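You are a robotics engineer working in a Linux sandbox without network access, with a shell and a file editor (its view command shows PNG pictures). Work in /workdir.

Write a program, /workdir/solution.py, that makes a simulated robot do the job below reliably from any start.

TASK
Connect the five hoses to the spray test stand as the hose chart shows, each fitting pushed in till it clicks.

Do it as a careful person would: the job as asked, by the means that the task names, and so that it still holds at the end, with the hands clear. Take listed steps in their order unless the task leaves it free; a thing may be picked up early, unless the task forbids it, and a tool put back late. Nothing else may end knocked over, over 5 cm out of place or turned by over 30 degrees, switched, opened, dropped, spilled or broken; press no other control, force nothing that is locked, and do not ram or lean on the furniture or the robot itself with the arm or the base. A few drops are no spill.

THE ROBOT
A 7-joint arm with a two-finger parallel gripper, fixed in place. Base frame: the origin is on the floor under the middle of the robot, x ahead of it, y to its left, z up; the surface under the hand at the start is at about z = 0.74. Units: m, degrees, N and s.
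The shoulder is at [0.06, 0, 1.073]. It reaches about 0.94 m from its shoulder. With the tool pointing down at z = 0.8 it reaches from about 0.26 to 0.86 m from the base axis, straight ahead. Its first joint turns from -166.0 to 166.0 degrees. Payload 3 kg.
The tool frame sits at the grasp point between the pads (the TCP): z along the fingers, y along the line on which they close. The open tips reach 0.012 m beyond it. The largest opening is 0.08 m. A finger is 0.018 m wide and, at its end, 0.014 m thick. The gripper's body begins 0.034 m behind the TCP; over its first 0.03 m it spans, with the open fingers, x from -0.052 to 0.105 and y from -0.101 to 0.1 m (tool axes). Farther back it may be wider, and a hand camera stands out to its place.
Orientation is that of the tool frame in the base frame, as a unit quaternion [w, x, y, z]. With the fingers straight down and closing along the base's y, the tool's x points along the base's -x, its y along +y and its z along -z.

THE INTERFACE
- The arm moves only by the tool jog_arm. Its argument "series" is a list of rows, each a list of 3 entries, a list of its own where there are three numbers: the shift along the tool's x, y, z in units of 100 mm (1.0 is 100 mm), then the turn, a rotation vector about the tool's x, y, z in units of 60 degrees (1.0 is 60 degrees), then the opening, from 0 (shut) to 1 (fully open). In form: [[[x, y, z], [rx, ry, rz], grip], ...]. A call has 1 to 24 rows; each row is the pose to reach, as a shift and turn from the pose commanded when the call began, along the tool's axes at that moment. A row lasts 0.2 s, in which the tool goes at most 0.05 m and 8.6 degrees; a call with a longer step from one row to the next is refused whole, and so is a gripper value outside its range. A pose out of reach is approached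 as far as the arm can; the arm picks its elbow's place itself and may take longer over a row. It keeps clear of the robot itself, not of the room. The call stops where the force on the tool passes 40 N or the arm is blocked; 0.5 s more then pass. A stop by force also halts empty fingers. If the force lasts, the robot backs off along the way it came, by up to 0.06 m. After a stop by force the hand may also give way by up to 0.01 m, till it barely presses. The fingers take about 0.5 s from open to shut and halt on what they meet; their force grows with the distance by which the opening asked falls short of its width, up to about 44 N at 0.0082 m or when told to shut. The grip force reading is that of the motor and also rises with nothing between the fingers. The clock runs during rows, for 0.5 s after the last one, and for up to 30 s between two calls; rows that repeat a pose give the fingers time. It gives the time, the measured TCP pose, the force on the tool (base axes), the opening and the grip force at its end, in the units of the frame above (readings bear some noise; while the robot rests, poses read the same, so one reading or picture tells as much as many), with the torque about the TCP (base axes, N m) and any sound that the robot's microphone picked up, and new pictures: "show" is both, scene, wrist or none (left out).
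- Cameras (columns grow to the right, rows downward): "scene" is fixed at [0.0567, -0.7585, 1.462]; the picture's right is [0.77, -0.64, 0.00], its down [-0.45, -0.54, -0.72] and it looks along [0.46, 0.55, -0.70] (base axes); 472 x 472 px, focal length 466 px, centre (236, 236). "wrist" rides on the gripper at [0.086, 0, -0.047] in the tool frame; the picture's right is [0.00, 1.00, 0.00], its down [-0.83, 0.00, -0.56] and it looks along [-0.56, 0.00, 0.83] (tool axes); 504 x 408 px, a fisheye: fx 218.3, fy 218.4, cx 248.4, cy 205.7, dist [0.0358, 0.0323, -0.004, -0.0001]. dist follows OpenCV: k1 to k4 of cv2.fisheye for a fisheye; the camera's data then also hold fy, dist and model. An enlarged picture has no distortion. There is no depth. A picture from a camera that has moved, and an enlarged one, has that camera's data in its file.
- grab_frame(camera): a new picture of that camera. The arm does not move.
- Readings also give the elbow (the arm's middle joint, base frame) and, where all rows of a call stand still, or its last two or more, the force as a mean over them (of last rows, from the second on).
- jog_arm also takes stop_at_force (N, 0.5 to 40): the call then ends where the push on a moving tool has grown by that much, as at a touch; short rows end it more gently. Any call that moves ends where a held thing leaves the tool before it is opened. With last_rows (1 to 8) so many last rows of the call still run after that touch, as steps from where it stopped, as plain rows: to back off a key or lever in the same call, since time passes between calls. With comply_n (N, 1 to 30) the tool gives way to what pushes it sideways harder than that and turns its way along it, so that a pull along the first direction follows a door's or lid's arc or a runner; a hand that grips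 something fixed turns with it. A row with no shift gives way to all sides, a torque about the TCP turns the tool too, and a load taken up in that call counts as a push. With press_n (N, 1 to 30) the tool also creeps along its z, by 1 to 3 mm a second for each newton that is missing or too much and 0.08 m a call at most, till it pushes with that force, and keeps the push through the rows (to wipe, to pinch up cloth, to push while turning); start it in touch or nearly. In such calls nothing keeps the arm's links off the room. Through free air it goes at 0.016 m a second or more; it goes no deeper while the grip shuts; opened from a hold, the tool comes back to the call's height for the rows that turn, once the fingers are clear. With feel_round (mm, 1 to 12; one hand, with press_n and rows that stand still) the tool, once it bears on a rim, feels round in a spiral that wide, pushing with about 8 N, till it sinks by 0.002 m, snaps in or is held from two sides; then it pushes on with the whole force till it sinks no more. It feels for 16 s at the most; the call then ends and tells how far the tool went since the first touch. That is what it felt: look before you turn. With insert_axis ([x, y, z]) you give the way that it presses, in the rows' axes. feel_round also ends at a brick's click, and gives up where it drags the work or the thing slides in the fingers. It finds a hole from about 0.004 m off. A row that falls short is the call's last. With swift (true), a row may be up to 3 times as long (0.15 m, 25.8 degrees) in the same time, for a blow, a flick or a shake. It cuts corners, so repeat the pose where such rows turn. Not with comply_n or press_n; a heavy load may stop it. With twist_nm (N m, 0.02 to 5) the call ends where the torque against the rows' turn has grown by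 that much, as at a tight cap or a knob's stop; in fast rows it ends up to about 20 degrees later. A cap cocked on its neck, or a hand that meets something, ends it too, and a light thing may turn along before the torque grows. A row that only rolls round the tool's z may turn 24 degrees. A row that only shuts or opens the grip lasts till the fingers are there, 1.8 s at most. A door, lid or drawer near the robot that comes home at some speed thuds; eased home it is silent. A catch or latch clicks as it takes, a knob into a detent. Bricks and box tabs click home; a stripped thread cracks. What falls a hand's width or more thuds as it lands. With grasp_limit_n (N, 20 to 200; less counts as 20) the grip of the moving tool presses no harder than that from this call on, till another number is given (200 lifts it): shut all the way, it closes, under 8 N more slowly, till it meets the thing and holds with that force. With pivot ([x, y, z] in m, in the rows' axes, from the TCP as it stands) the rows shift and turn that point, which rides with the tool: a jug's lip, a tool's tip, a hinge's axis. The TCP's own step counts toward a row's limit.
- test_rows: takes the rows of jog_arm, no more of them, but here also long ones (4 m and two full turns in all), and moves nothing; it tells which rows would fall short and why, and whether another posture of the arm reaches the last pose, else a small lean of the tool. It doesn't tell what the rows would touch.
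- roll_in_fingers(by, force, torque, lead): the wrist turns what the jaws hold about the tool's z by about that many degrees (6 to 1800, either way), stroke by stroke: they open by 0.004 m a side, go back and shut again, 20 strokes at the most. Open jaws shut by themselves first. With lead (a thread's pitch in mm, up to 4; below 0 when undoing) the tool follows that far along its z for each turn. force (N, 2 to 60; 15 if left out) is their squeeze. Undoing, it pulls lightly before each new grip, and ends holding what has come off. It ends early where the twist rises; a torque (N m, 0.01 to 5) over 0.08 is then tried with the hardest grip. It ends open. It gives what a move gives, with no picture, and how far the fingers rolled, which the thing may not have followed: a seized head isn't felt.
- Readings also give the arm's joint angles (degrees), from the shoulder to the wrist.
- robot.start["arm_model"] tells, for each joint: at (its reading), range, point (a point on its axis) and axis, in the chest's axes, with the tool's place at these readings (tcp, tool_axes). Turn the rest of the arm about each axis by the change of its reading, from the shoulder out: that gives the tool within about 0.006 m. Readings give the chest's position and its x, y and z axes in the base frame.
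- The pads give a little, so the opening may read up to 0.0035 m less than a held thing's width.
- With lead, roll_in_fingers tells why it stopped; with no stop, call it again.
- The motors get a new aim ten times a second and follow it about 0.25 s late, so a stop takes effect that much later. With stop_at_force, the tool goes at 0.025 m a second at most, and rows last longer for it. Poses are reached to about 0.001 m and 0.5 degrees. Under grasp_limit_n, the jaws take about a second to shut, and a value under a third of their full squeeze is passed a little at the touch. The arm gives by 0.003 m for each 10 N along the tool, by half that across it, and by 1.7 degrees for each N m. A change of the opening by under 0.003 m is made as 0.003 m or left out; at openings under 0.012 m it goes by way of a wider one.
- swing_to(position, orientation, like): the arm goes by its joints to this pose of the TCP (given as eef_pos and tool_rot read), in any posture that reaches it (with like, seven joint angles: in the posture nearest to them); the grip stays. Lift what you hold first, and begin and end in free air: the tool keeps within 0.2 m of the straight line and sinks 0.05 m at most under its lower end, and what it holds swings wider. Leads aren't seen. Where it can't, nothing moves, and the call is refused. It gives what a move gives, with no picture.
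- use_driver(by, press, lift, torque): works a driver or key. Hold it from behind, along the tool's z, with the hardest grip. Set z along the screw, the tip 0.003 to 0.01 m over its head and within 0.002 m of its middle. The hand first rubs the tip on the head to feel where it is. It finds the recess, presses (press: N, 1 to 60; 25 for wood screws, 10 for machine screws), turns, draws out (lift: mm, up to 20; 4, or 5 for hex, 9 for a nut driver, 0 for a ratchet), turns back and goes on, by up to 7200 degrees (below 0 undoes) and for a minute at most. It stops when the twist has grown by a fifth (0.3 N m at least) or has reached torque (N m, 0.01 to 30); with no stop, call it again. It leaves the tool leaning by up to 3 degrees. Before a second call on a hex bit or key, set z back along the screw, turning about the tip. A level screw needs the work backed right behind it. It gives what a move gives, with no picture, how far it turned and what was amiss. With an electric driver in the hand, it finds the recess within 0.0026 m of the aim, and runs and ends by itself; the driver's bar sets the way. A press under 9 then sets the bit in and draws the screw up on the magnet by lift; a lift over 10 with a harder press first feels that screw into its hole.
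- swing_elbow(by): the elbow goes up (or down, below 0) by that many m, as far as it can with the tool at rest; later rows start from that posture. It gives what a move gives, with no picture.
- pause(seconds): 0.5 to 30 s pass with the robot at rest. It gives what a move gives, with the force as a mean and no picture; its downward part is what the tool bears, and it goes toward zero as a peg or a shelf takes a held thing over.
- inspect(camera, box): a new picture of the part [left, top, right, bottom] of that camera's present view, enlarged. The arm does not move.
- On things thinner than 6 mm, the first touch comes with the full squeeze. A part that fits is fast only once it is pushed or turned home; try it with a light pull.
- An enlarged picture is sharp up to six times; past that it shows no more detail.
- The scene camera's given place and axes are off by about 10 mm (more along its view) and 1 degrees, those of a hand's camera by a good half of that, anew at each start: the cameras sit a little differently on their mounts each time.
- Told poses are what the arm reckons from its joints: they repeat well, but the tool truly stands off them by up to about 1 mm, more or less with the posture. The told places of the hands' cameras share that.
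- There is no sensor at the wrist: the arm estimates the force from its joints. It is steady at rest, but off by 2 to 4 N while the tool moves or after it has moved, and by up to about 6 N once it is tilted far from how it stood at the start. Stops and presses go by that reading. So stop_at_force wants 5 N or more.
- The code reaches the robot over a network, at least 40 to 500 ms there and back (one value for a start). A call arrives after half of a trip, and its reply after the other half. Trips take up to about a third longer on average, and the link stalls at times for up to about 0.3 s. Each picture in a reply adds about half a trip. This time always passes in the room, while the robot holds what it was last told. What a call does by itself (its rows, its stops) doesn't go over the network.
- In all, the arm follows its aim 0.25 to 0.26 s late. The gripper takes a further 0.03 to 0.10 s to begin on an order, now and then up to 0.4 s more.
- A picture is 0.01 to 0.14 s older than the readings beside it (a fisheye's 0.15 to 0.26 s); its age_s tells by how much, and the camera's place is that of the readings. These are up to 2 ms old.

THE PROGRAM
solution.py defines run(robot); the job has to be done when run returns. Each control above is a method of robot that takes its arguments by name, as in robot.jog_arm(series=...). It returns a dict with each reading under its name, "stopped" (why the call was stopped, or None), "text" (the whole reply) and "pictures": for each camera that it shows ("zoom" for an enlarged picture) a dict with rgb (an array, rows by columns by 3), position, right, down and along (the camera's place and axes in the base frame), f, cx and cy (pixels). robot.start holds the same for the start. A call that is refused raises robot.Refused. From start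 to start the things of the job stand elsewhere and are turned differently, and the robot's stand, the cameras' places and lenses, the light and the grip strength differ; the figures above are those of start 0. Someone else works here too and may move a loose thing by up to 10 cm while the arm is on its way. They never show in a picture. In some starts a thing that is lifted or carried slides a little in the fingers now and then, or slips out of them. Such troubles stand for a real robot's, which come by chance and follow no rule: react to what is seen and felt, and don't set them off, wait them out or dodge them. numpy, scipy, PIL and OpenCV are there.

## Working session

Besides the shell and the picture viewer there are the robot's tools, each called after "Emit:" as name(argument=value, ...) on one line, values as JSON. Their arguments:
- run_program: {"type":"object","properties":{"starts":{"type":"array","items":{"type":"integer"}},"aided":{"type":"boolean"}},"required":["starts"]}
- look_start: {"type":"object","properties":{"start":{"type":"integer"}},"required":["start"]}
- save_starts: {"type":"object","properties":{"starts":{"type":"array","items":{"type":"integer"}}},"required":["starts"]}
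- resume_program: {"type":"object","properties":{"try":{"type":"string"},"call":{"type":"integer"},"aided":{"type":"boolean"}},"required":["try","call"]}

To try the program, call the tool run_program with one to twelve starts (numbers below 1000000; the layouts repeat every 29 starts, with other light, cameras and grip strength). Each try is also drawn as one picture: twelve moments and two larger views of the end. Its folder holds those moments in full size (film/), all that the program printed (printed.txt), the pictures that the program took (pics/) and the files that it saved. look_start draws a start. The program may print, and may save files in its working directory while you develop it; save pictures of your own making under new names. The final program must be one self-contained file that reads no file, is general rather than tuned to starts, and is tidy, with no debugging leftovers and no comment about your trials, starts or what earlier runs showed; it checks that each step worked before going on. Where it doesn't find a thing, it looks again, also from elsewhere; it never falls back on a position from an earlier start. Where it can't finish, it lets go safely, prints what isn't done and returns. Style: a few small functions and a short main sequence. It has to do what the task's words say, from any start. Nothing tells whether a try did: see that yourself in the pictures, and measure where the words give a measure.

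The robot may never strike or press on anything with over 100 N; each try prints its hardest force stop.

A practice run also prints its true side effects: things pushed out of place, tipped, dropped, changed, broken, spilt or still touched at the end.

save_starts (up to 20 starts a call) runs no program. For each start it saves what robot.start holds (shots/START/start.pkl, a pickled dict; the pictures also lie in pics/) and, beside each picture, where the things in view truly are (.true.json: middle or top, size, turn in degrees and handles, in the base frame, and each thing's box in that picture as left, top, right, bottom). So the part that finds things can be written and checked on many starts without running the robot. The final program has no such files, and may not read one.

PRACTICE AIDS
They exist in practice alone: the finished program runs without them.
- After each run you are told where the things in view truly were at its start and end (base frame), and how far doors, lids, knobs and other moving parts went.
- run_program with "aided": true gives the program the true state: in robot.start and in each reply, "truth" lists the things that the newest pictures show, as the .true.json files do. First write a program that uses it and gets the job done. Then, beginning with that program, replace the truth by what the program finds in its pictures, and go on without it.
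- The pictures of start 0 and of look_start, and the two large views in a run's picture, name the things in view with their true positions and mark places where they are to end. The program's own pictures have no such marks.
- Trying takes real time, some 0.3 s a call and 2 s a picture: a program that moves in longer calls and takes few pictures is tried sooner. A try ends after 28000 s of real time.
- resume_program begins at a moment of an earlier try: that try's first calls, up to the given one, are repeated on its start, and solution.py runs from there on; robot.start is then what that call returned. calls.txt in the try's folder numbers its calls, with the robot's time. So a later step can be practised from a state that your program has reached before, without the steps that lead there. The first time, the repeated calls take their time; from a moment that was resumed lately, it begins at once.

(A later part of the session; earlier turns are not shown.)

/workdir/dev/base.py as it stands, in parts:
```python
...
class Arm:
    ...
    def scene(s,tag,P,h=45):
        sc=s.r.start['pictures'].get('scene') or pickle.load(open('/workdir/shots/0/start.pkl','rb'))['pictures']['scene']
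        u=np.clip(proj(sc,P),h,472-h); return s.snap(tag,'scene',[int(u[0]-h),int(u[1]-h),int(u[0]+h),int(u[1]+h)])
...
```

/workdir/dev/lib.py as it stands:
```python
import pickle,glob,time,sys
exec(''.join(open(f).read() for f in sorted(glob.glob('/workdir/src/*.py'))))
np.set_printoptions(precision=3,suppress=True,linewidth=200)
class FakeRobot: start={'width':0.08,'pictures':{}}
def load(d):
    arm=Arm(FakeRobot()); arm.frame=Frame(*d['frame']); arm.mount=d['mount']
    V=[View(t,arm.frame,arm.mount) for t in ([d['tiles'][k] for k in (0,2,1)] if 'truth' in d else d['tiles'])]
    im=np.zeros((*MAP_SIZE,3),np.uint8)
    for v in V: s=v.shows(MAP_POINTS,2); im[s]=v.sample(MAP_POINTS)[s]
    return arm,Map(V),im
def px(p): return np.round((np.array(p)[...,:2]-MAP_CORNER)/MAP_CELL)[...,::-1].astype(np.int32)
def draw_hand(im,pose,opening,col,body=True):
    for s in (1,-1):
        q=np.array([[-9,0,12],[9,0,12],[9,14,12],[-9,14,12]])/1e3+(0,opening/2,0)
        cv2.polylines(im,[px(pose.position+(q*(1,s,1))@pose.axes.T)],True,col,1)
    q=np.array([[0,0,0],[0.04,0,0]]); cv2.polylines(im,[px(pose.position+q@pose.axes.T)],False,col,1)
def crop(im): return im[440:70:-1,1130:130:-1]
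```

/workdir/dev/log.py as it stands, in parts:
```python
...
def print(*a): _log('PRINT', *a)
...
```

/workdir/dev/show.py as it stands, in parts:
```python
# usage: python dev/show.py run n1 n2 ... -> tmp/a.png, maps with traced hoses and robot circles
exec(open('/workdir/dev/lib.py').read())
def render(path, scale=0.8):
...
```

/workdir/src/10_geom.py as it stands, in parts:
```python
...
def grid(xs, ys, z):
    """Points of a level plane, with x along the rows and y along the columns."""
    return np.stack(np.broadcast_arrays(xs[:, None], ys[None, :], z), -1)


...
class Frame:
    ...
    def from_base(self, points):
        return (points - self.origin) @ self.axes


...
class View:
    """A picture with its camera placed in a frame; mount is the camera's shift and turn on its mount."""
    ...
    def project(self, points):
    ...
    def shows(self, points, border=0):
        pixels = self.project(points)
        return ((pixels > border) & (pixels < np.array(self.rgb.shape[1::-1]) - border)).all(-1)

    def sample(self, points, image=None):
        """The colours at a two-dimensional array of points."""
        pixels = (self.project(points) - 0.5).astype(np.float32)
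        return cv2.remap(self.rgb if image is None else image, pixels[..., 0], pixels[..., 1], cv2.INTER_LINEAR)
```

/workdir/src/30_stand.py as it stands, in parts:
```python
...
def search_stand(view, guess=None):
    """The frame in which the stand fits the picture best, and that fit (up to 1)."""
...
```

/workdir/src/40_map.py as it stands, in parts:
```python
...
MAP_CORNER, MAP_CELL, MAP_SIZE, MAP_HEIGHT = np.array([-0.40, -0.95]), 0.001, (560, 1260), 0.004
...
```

View /workdir/tmp/b.png

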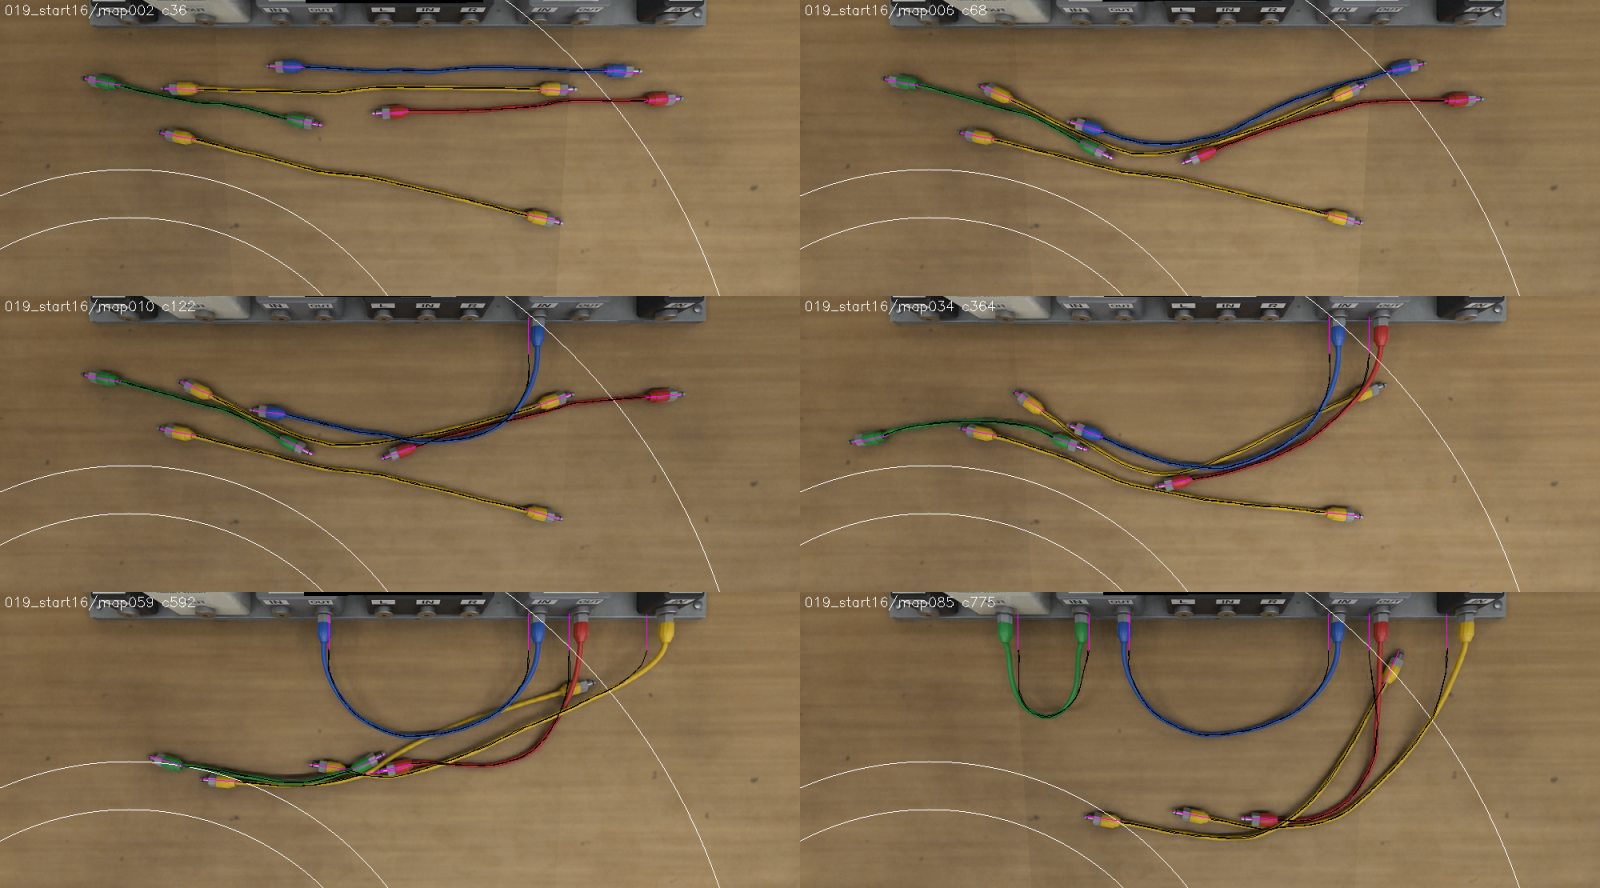

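View /workdir/tmp/a.png

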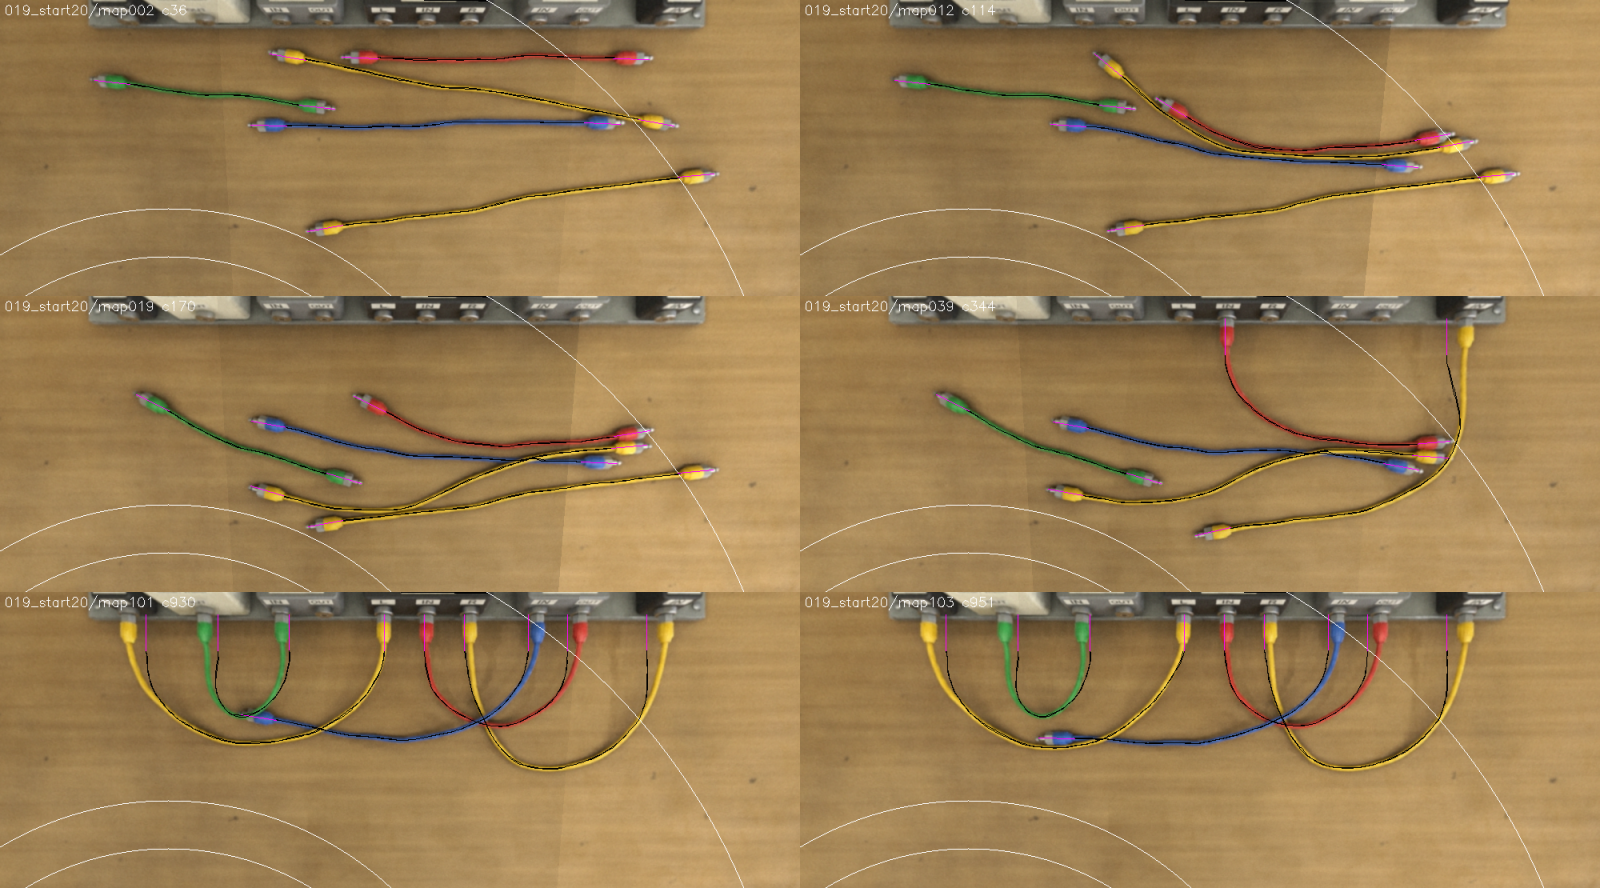

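```bash
cd /workdir && ls shots | tr '\n' ' '; python - <<'EOF'
import cv2,glob,numpy as np
ds=sorted(glob.glob('shots/*'),key=lambda s:int(s.split('/')[1]))[:12]
ims=[]
for d in ds:
    f=glob.glob(d+'/pics/*scene.png')[0]; im=cv2.imread(f); im=cv2.resize(im,(400,400)); cv2.putText(im,d[6:],(5,20),0,0.7,(0,0,255),2); ims.append(im)
cv2.imwrite('tmp/a.png',np.vstack([np.hstack(ims[i:i+4]) for i in range(0,12,4)]))
EOF
python - <<'EOF'
import json,glob
f=glob.glob('/workdir/shots/0/pics/*scene*.true.json')[0]
t=json.load(open(f)); print(json.dumps(t)[:2500])
EOF
```

```text
0 1 10 11 12 13 14 15 16 17 18 19 2 20 21 22 23 24 25 26 27 28 29 3 30 31 4 5 6 7 8 9 {"time_s": 0.0, "things": [{"name": "green hose", "centre": [0.536, -0.166, 0.744], "corners": [[0.546, -0.056, 0.748], [0.525, -0.275, 0.748], [0.525, -0.275, 0.748], [0.546, -0.056, 0.748]], "top_z": 0.748, "box": [204, 200, 259, 256]}, {"name": "green hose fitting", "centre": [0.548, -0.036, 0.748], "size": [0.015, 0.015, 0.045], "yaw": -130.0, "tilt": 90, "foot_top_z": [0.74, 0.755], "box": [195, 190, 207, 202]}, {"name": "green hose fitting", "centre": [0.523, -0.296, 0.748], "size": [0.015, 0.015, 0.045], "yaw": -170.0, "tilt": 90, "foot_top_z": [0.74, 0.755], "box": [258, 254, 273, 269]}, {"name": "blue hose", "centre": [0.481, -0.276, 0.743], "corners": [[0.5, -0.087, 0.748], [0.461, -0.465, 0.748], [0.461, -0.465, 0.748], [0.5, -0.087, 0.748]], "top_z": 0.748, "box": [197, 215, 304, 331]}, {"name": "blue hose fitting", "centre": [0.504, -0.067, 0.748], "size": [0.015, 0.015, 0.045], "yaw": -179.0, "tilt": 90, "foot_top_z": [0.74, 0.755], "box": [188, 204, 199, 217]}, {"name": "blue hose fitting", "centre": [0.459, -0.485, 0.748], "size": [0.015, 0.015, 0.045], "yaw": -177.0, "tilt": 90, "foot_top_z": [0.74,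 0.755], "box": [301, 328, 321, 349]}, {"name": "red hose", "centre": [0.506, -0.309, 0.743], "corners": [[0.524, -0.16, 0.748], [0.495, -0.459, 0.748], [0.495, -0.459, 0.748], [0.524, -0.16, 0.748]], "top_z": 0.748, "box": [225, 227, 313, 319]}, {"name": "red hose fitting", "centre": [0.527, -0.14, 0.748], "size": [0.015, 0.015, 0.045], "yaw": -9.0, "tilt": 90, "foot_top_z": [0.739, 0.757], "box": [215, 216, 228, 230]}, {"name": "red hose fitting", "centre": [0.494, -0.479, 0.748], "size": [0.015, 0.015, 0.045], "yaw": -176.0, "tilt": 90, "foot_top_z": [0.74, 0.755], "box": [312, 316, 332, 335]}, {"name": "yellow hose", "centre": [0.38, -0.226, 0.745], "corners": [[0.41, -0.015, 0.748], [0.314, -0.426, 0.749], [0.314, -0.426, 0.749], [0.41, -0.015, 0.748]], "top_z": 0.749, "box": [146, 216, 228, 361]}, {"name": "yellow hose fitting", "centre": [0.414, 0.005, 0.748], "size": [0.015, 0.015, 0.045], "yaw": 176.0, "tilt": 90, "foot_top_z": [0.74, 0.755], "box": [139, 205, 149, 218]}, {"name": "yellow hose fitting", "centre": [0.304, -0.444, 0.748], "size": [0.015, 0.015, 0.045], "yaw": -118.0, "tilt": 87, "foot_top_z": [0.739, 0.757], "box": [223, 360, 236, 387]}, {"name": "yellow hose", "centre": [0.328, -0.301, 0.743], "corners": [[0.286, -0.09, 0.748], [0.286, -0.09, 0.748], [0.357, -0.512, 0.748], [0.357, -0.512, 0.748]], "top_z": 0.748, "box":
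```

View /workdir/tmp/a.png

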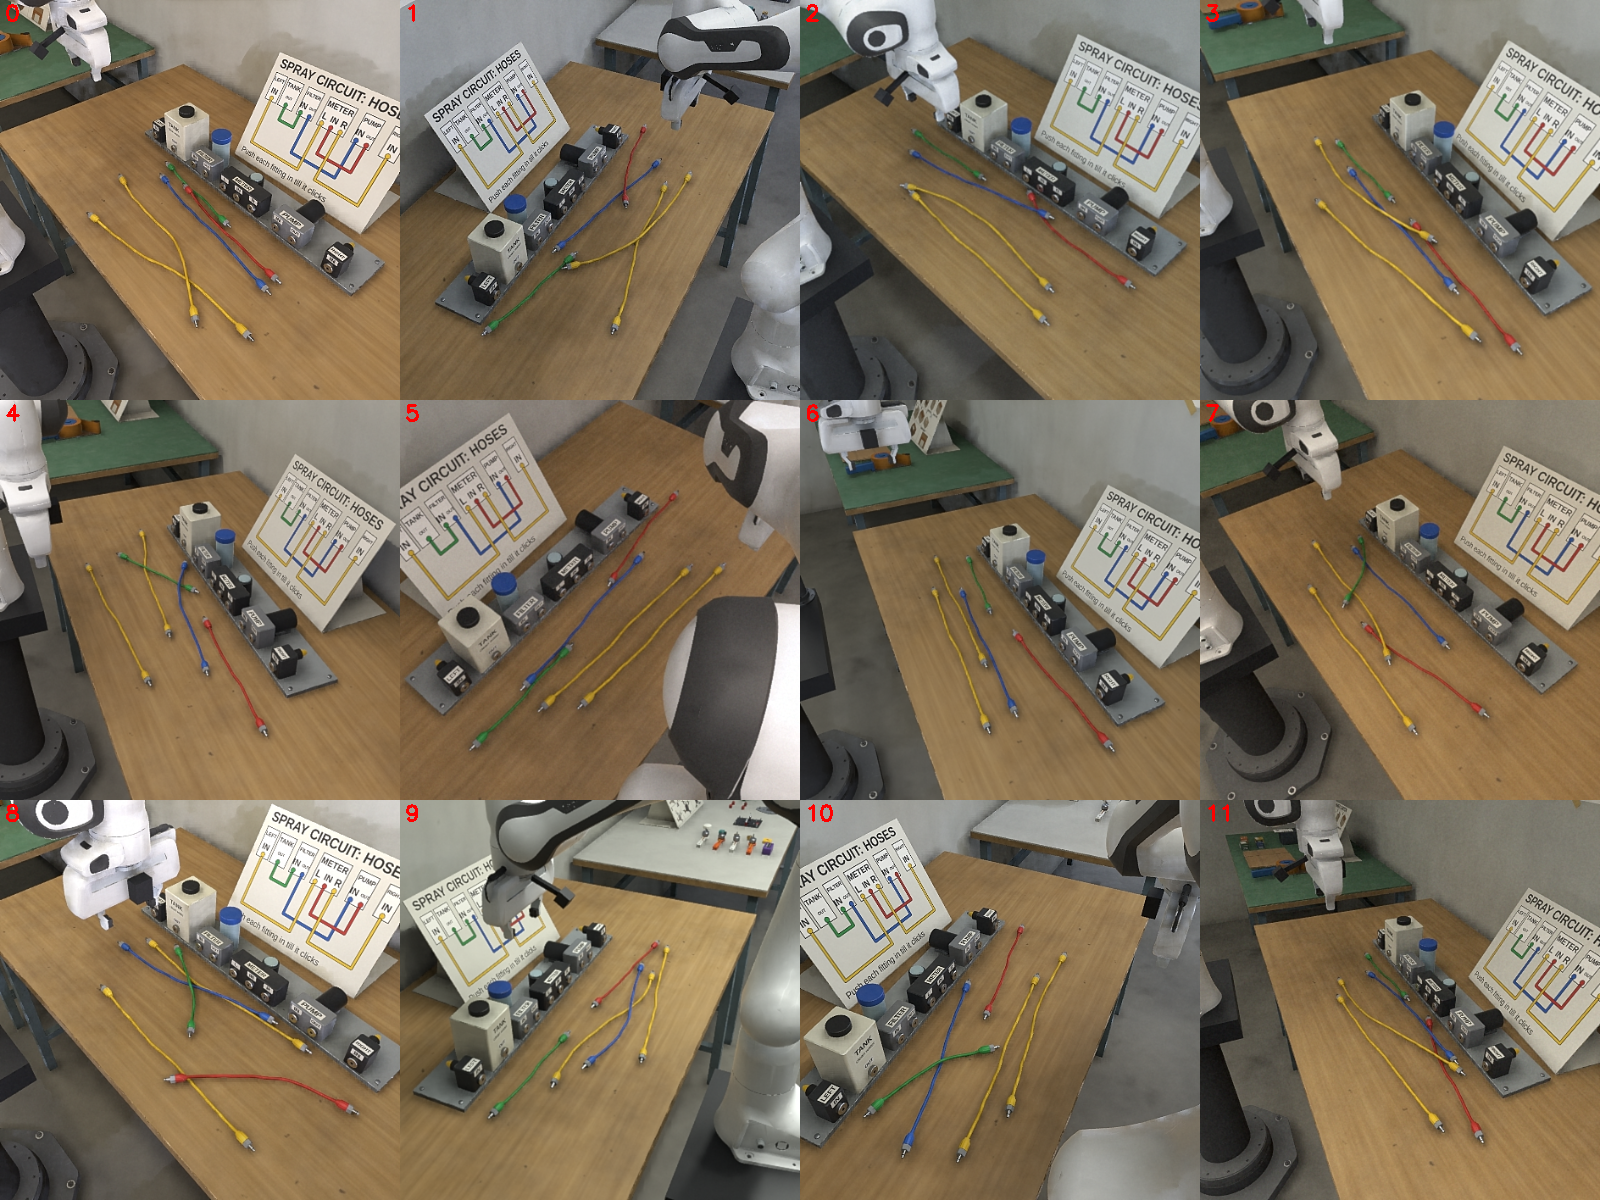

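```bash
cd /workdir && cat > dev/t_table.py <<'EOF'
exec(open('/workdir/dev/lib.py').read())
ims=[]; bases=[]
for s in range(29):
    st=pickle.load(open('shots/%d/start.pkl'%s,'rb'))
    pic=st['pictures']['scene']
    fr,sc=search_stand(View(pic))
    b=fr.from_base(np.zeros(3)); bases.append((s,*(b[:2]*1000).round(),round(fr.yaw)))
    if s in (0,1,2,3,5,8,9,11,16,20,23,27):
        v=View(pic,fr); P=grid(np.arange(0.55,-0.6,-0.003),np.arange(0.75,-1.35,-0.003),0.0)
        im=v.sample(P); im[~v.shows(P)]=0
        q=lambda x,y:(int((0.75-y)/0.003),int((0.55-x)/0.003))
        for y in np.arange(-1.2,0.7,0.2): cv2.line(im,q(0.55,y),q(-0.6,y),(255,255,255) if abs(y)>1e-3 else (255,0,0),1)
        for x in np.arange(-0.4,0.5,0.2): cv2.line(im,q(x,0.75),q(x,-1.35),(255,255,255) if abs(x)>1e-3 else (255,0,0),1)
        for r in (0.36,0.82): cv2.circle(im,q(*b[:2]),int(r/0.003),(0,255,255),1)
        cv2.putText(im,str(s),(5,20),0,0.7,(255,0,0),2)
        ims.append(cv2.resize(im,None,fx=0.76,fy=0.76,interpolation=cv2.INTER_AREA))
print([tuple(int(x) for x in b) for b in bases])
cv2.imwrite('tmp/a.png',np.vstack([np.hstack(ims[i:i+3]) for i in range(0,12,3)])[...,::-1])
EOF
time python dev/t_table.py
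```

```text
[(0, -578, -70, 1), (1, -613, -141, -1), (2, -598, -64, 2), (3, -565, -59, 3), (4, -581, -82, 1), (5, -583, -20, 0), (6, -714, -71, 92), (7, -599, -57, 1), (8, -690, -58, 89), (9, -590, -102, 1), (10, -607, 75, 1), (11, -628, -80, 0), (12, -601, 12, 0), (13, -638, -73, 1), (14, -555, -4, 2), (15, -636, -119, -1), (16, -553, 72, 3), (17, -682, -85, 90), (18, -581, -110, -2), (19, -691, -70, 92), (20, -601, 23, 93), (21, -593, 72, 1), (22, -579, 20, -1), (23, -690, -41, 90), (24, -572, -35, 3), (25, -690, -67, 90), (26, -686, -79, 89), (27, -564, 46, 1), (28, -713, -96, 93)]
real	0m17.941s
user	0m16.493s
sys	0m2.513s
```

View /workdir/tmp/a.png

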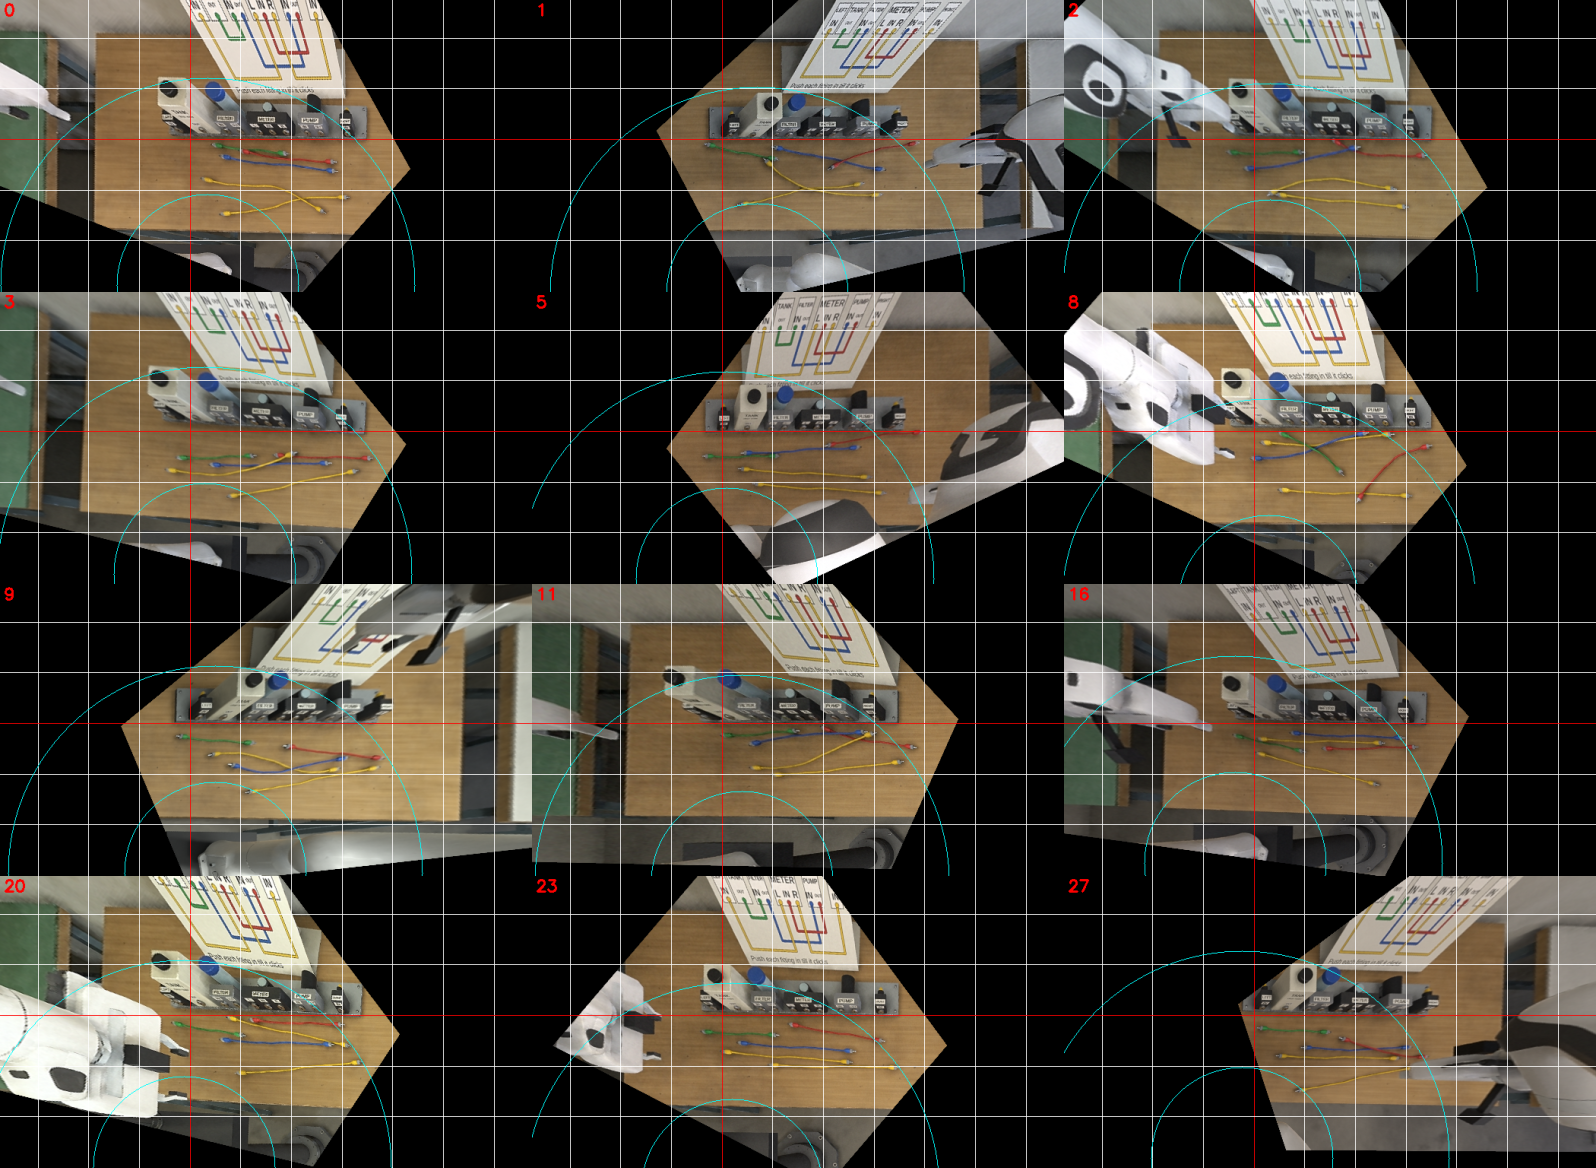

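```bash
cd /workdir && cat > dev/t_all.py <<'EOF'
exec(open('/workdir/dev/lib.py').read())
ims=[]
for s in range(29):
    st=pickle.load(open('shots/%d/start.pkl'%s,'rb'))
    pic=st['pictures']['scene']
    fr,sc=search_stand(View(pic))
    b=fr.from_base(np.zeros(3))
    v=View(pic,fr); c=0.0025; P=grid(np.arange(0.04,-0.37,-c),np.arange(0.17,-0.83,-c),0.004)
    im=v.sample(P); im[~v.shows(P)]=0
    q=lambda x,y:(int((0.17-y)/c),int((0.04-x)/c))
    for x in (-0.11,): cv2.line(im,q(x,0.75),q(x,-1.35),(255,255,255),1)
    for r in (0.35,0.84): cv2.circle(im,q(*b[:2]),int(r/c),(0,255,255),1)
    cv2.putText(im,str(s),(5,40),0,0.7,(255,255,255),2)
    im[-2:]=0; im[:,-2:]=0
    ims.append(im)
ims+= [ims[0]*0]*3
cv2.imwrite('tmp/all.png',np.vstack([np.hstack(ims[i:i+4]) for i in range(0,32,4)])[...,::-1])
EOF
python dev/t_all.py
```

```text
(no output)
```

View /workdir/tmp/all.png

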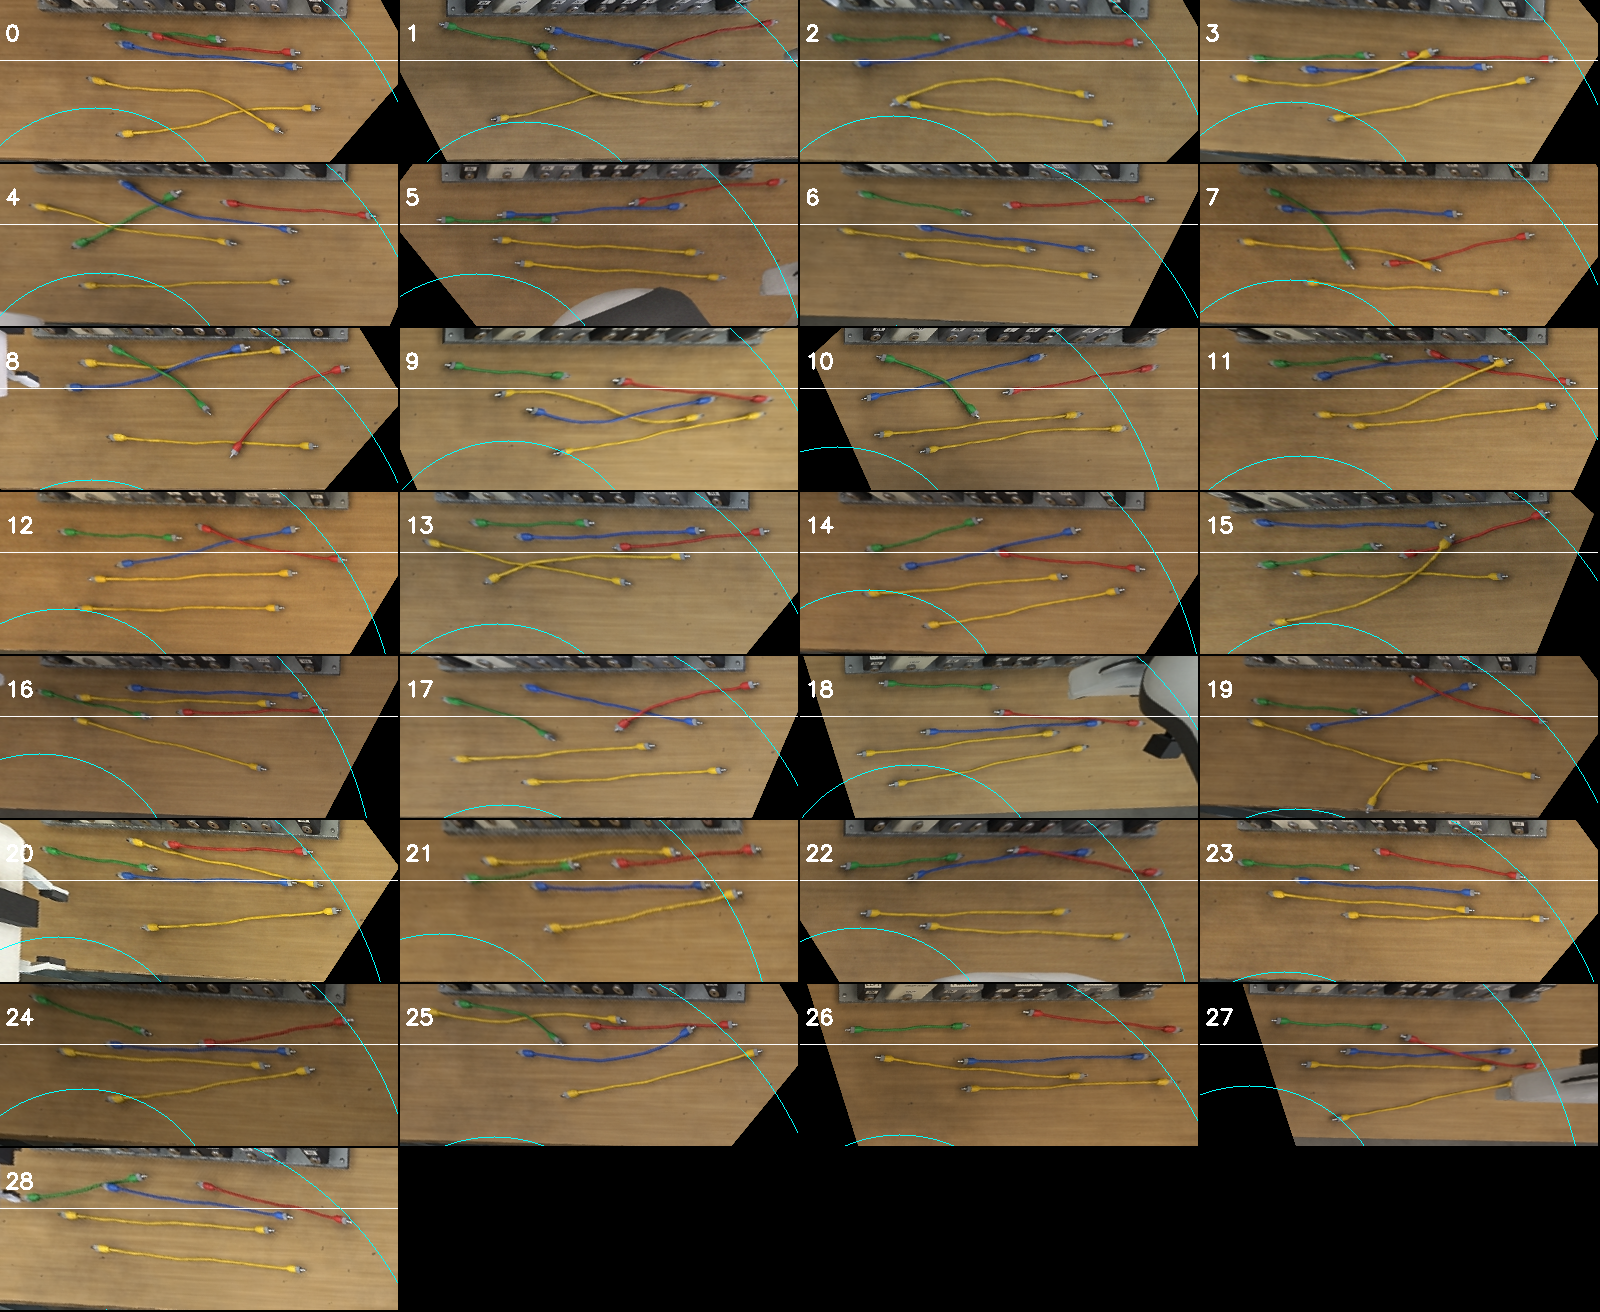

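```bash
cd /workdir && cat > dev/t_near.py <<'EOF'
exec(open('/workdir/dev/lib.py').read())
cases=[('019_start20',104,(-143.4,-186.3),'blue'),('019_start16',60,(-174.1,-366.2),'red'),('019_start16',118,(-195,-409.3),'red'),('019_start20',86,(-175,-473.2),'red'),('019_start29',13,(-140.8,-186.1),'green'),('019_start20',62,(-135.9,-383.3),'red')]
ims=[]
for r,n,p,c in cases:
    try: d=pickle.load(open('runs/%s/near%03d.pkl'%(r,n),'rb'))
    except FileNotFoundError: d=pickle.load(open('runs/%s/near%03d.pkl'%(r,n-1),'rb'))
    arm,seen,im=load(d); v=View(d['tiles'][0],arm.frame,arm.mount); im=v.rgb.copy()
    for z in (0.003,0.013,0.023,0.033):
        q=v.project(np.array([p[0]/1e3,p[1]/1e3,z])); cv2.circle(im,(int(q[0]),int(q[1])),3,(255,255,255),1)
    print(r,n,im.shape,seen.eye)
    ims.append(cv2.resize(im,(500,420)))
cv2.imwrite('tmp/a.png',np.vstack([np.hstack(ims[i:i+3]) for i in (0,3)])[...,::-1])
EOF
python dev/t_near.py; grep -h -i -E "leaves|left the|slip|thud" runs/01[39]*/log.txt | head
```

```text
019_start20 104 (504, 504, 3) [-0.125 -0.275  0.223]
019_start16 60 (504, 504, 3) [-0.158 -0.443  0.214]
019_start16 118 (504, 504, 3) [-0.16  -0.479  0.214]
019_start20 86 (504, 504, 3) [-0.228 -0.547  0.223]
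019_start29 13 (504, 504, 3) [-0.057 -0.199  0.206]
019_start20 62 (504, 504, 3) [-0.07  -0.32   0.223]
 168   266      swing_to P(-102.1,-315.0,440.6|0,-24,0) F [-1.  2.  0.] w15.8 None thud
```

View /workdir/tmp/a.png

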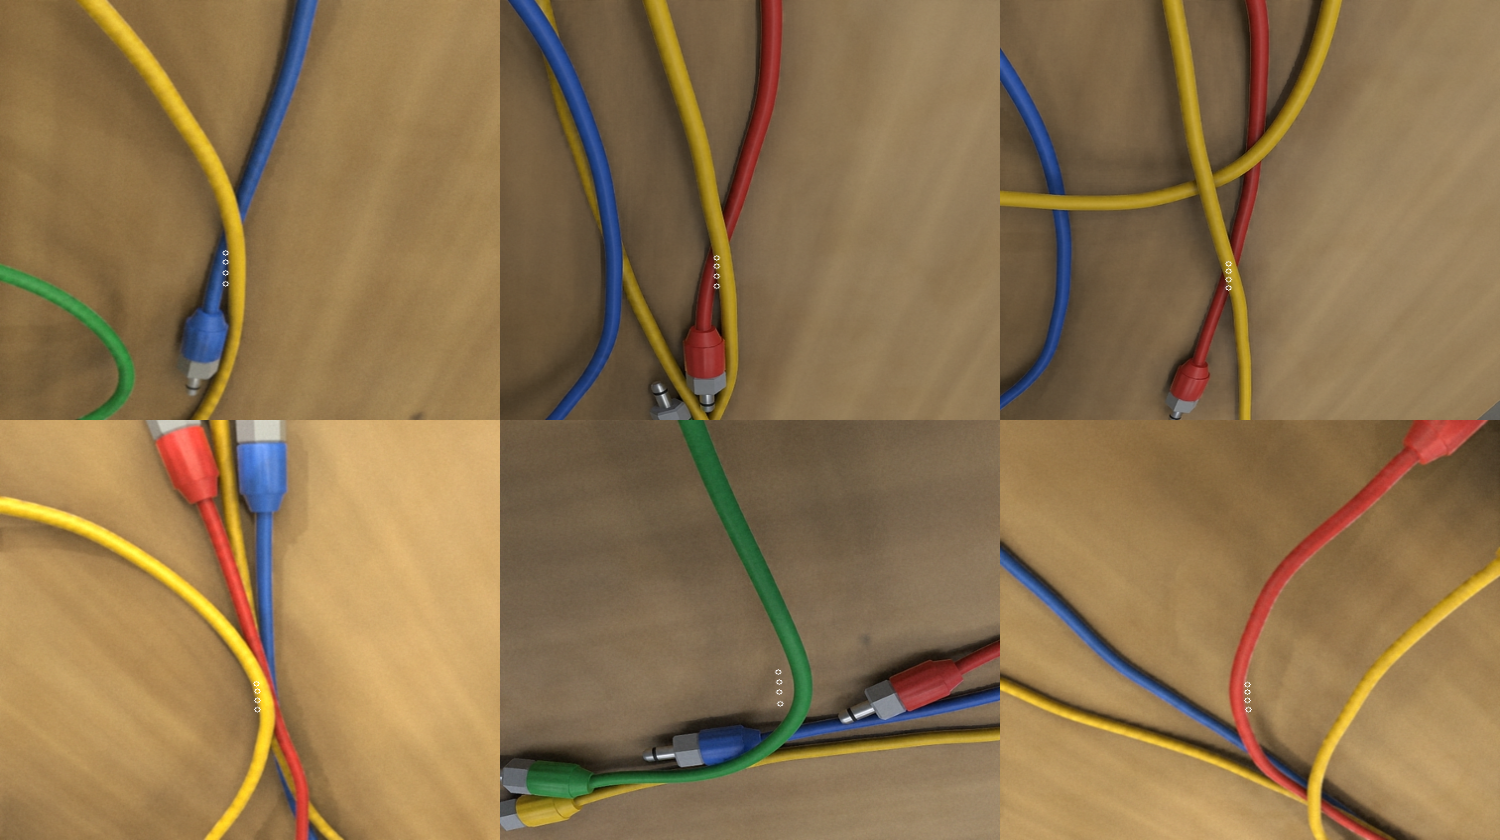

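```bash
cd /workdir && cat > dev/t_edge.py <<'EOF'
exec(open('/workdir/dev/lib.py').read())
for f in sorted(glob.glob('runs/01[012]*/data.pkl'))+sorted(glob.glob('runs/019*/map002.pkl')):
    d=pickle.load(open(f,'rb'))
    try: arm,seen,im=load(d)
    except Exception as e: print(f,e); continue
    w=seen.layers['wood']>0.5
    out=[]
    for y in (-0.7,-0.3,0.1):
        j=int((y-MAP_CORNER[1])*1000); fr=w[:,j-50:j+50].mean(1); out.append(int(np.argmax(fr>0.5)+MAP_CORNER[0]*1000))
    print(f[5:20],out,'wood frac %.3f'%w[60:380,150:1100].mean())
EOF
python dev/t_edge.py; sed -n 1,12p runs/019_start20/log.txt | cut -c1-200; ls runs/019_start8 | head -20; cat src/30_stand.py | head -50
```

```text
010_start1/data [-358, -359, -359] wood frac 0.946
010_start8/data [-357, -357, -358] wood frac 0.949
011_start10/dat [-356, -357, -358] wood frac 0.944
011_start11/dat [-358, -357, -356] wood frac 0.944
011_start16/dat [-358, -357, -357] wood frac 0.943
011_start20/dat [-358, -358, -358] wood frac 0.943
011_start24/dat [-358, -358, -358] wood frac 0.944
011_start29/dat [-358, -359, -360] wood frac 0.944
012_start12/dat [-359, -359, -359] wood frac 0.943
012_start13/dat [-358, -358, -358] wood frac 0.944
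012_start14/dat [-359, -358, -389] wood frac 0.943
012_start15/dat [-357, -357, -358] wood frac 0.946
012_start2/data [-357, -358, -360] wood frac 0.945
012_start3/data [-357, -358, -359] wood frac 0.946
012_start7/data [-357, -357, -357] wood frac 0.943
012_start9/data [-357, -358, -359] wood frac 0.945
019_start10/map [-357, -357, -357] wood frac 0.944
019_start11/map [-357, -357, -357] wood frac 0.945
019_start16/map [-357, -356, -356] wood frac 0.942
019_start20/map [-357, -357, -357] wood frac 0.943
019_start29/map [-357, -358, -359] wood frac 0.944
019_start8/map0 [-358, -358, -358] wood frac 0.949
  29    36      jog_arm P(-270.4,-499.4,12.2|0,0,0) F [0. 1. 2.] w0.0 row 17: changed by as much as was asked; the comma 
  29    36 table 0.7404 seen 0.7402
  29    36 survey [-0.0306  0.6295  0.7404] 90.05 [-0.0008 -0.0007 -0.0082  0.0004  0.0087  0.0125]
  36    42 LAYOUT 2 plugged  loose 10
  36    42 rake_out red(-34,-630,h-91,f0.91) s45 P(-17.4,-543.3,14.4|0,10,0) P(-100.0,-543.3,14.4|0,10,0)
  42    53      jog_arm P(-17.5,-544.1,17.3|0,10,0) F [2. 1. 2.] w0.0 row 7: changed by as much as was asked; the comman 
  42    53 PRINT Setback: something lies under the fingers
  50    60 LAYOUT 4 plugged  loose 10
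  50    60 rake_out red(-34,-630,h-91,f0.90) s45 P(-17.5,-542.9,14.4|0,10,0) P(-100.0,-542.9,14.4|0,10,0)
  56    71 PRINT Setback: something lies under the fingers
  64    78 LAYOUT 6 plugged  loose 10
  64    78 rake_out red(-34,-630,h-91,f0.90) s45 P(-17.7,-543.3,14.9|0,15,0) P(-100.0,-543.3,14.9|0,15,0)
calls.txt
film
film.png
log.txt
map001.pkl
map002.pkl
map004.pkl
map006.pkl
map008.pkl
map010.pkl
map012.pkl
map014.pkl
map016.pkl
map018.pkl
map020.pkl
map022.pkl
map024.pkl
map026.pkl
map028.pkl
map030.pkl


# ---------------------------------------------------------------- finding the stand

def stand_pattern():
    """Points on the stand's upper faces and on the table before it, with their colours."""
    points, colours = [], []
    for x, y in itertools.product((-0.02, 0.023, 0.042, 0.055, 0.083), np.arange(-0.68, 0.06, 0.0225)):
        tops = [part[4:] for part in PARTS + LABELS if part[0] < x < part[1] and part[2] < y < part[3]]
        top, colour = max(tops, default=(0.0, WOOD))
        if top != PARTS[0][4] or not -0.65 < y < 0.02 or x < 0.03:
            points.append((x, y, top))
            colours.append(colour)
    return np.array(points), np.array(colours, np.float32)


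def pattern_match(view, image, poses):
    """How well the stand's colours correlate with the picture, for poses (x, y, yaw) of its middle."""
    points, colours = stand_pattern()
    points = points - PORTS[5] * (1, 1, 0)
    cos, sin = np.cos(np.radians(poses[:, 2:])), np.sin(np.radians(poses[:, 2:]))
    placed = np.stack(np.broadcast_arrays(poses[:, :1] + cos * points[:, 0] - sin * points[:, 1],
                                          poses[:, 1:2] + sin * points[:, 0] + cos * points[:, 1],
                                          TABLE_GUESS + points[:, 2]), -1)
    seen, wanted = view.sample(placed, image), opponent(colours)
    seen, wanted = seen - seen.mean(1, keepdims=True), wanted - wanted.mean(0)
    return (seen * wanted).sum((1, 2)) / np.sqrt((seen ** 2).sum((1, 2)) * (wanted ** 2).sum() + 1e-6)


def opponent(rgb):
    """Lightness and two strengthened colour differences."""
    return np.sqrt(rgb) @ np.array([[0.33, 1.0, 1.0], [0.33, -1.0, 0.5], [0.33, 0.0, -1.5]], np.float32)


def search_stand(view, guess=None):
    """The frame in which the stand fits the picture best, and that fit (up to 1)."""
    image = opponent(view.rgb.astype(np.float32))
    if guess is None:
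        places = grid(np.arange(-1, 1, 0.02), np.arange(-1, 1, 0.02), TABLE_GUESS).reshape(-1, 3)
        places = places[view.shows(places, 40) & (np.abs(np.hypot(*places.T[:2]) - 0.68) < 0.25)]
        poses = np.array([(*p[:2], heading_of(p) + a) for p in places for a in range(-72, 73, 4)])
    else:
        poses = np.array([(*guess.to_base(PORTS[5])[:2], guess.yaw)])
    for blur, step in ((3, 0.0), (2, 0.012), (1.5, 0.006), (1, 0.003), (1, 0.0015)):
        steps = np.array(list(itertools.product(range(-2, 3) if step else [0], repeat=3))) * step * (1, 1, 160)
        poses = (poses[:, None] + steps).reshape(-1, 3)
        smooth = cv2.GaussianBlur(image, None, blur)
        scores = np.concatenate([pattern_match(view, smooth, poses[i:i + 2000]) for i in range(0, len(poses), 2000)])
        poses = poses[np.argsort(-scores)[:8 if step else 40]]
    x, y, yaw = poses[0]
```

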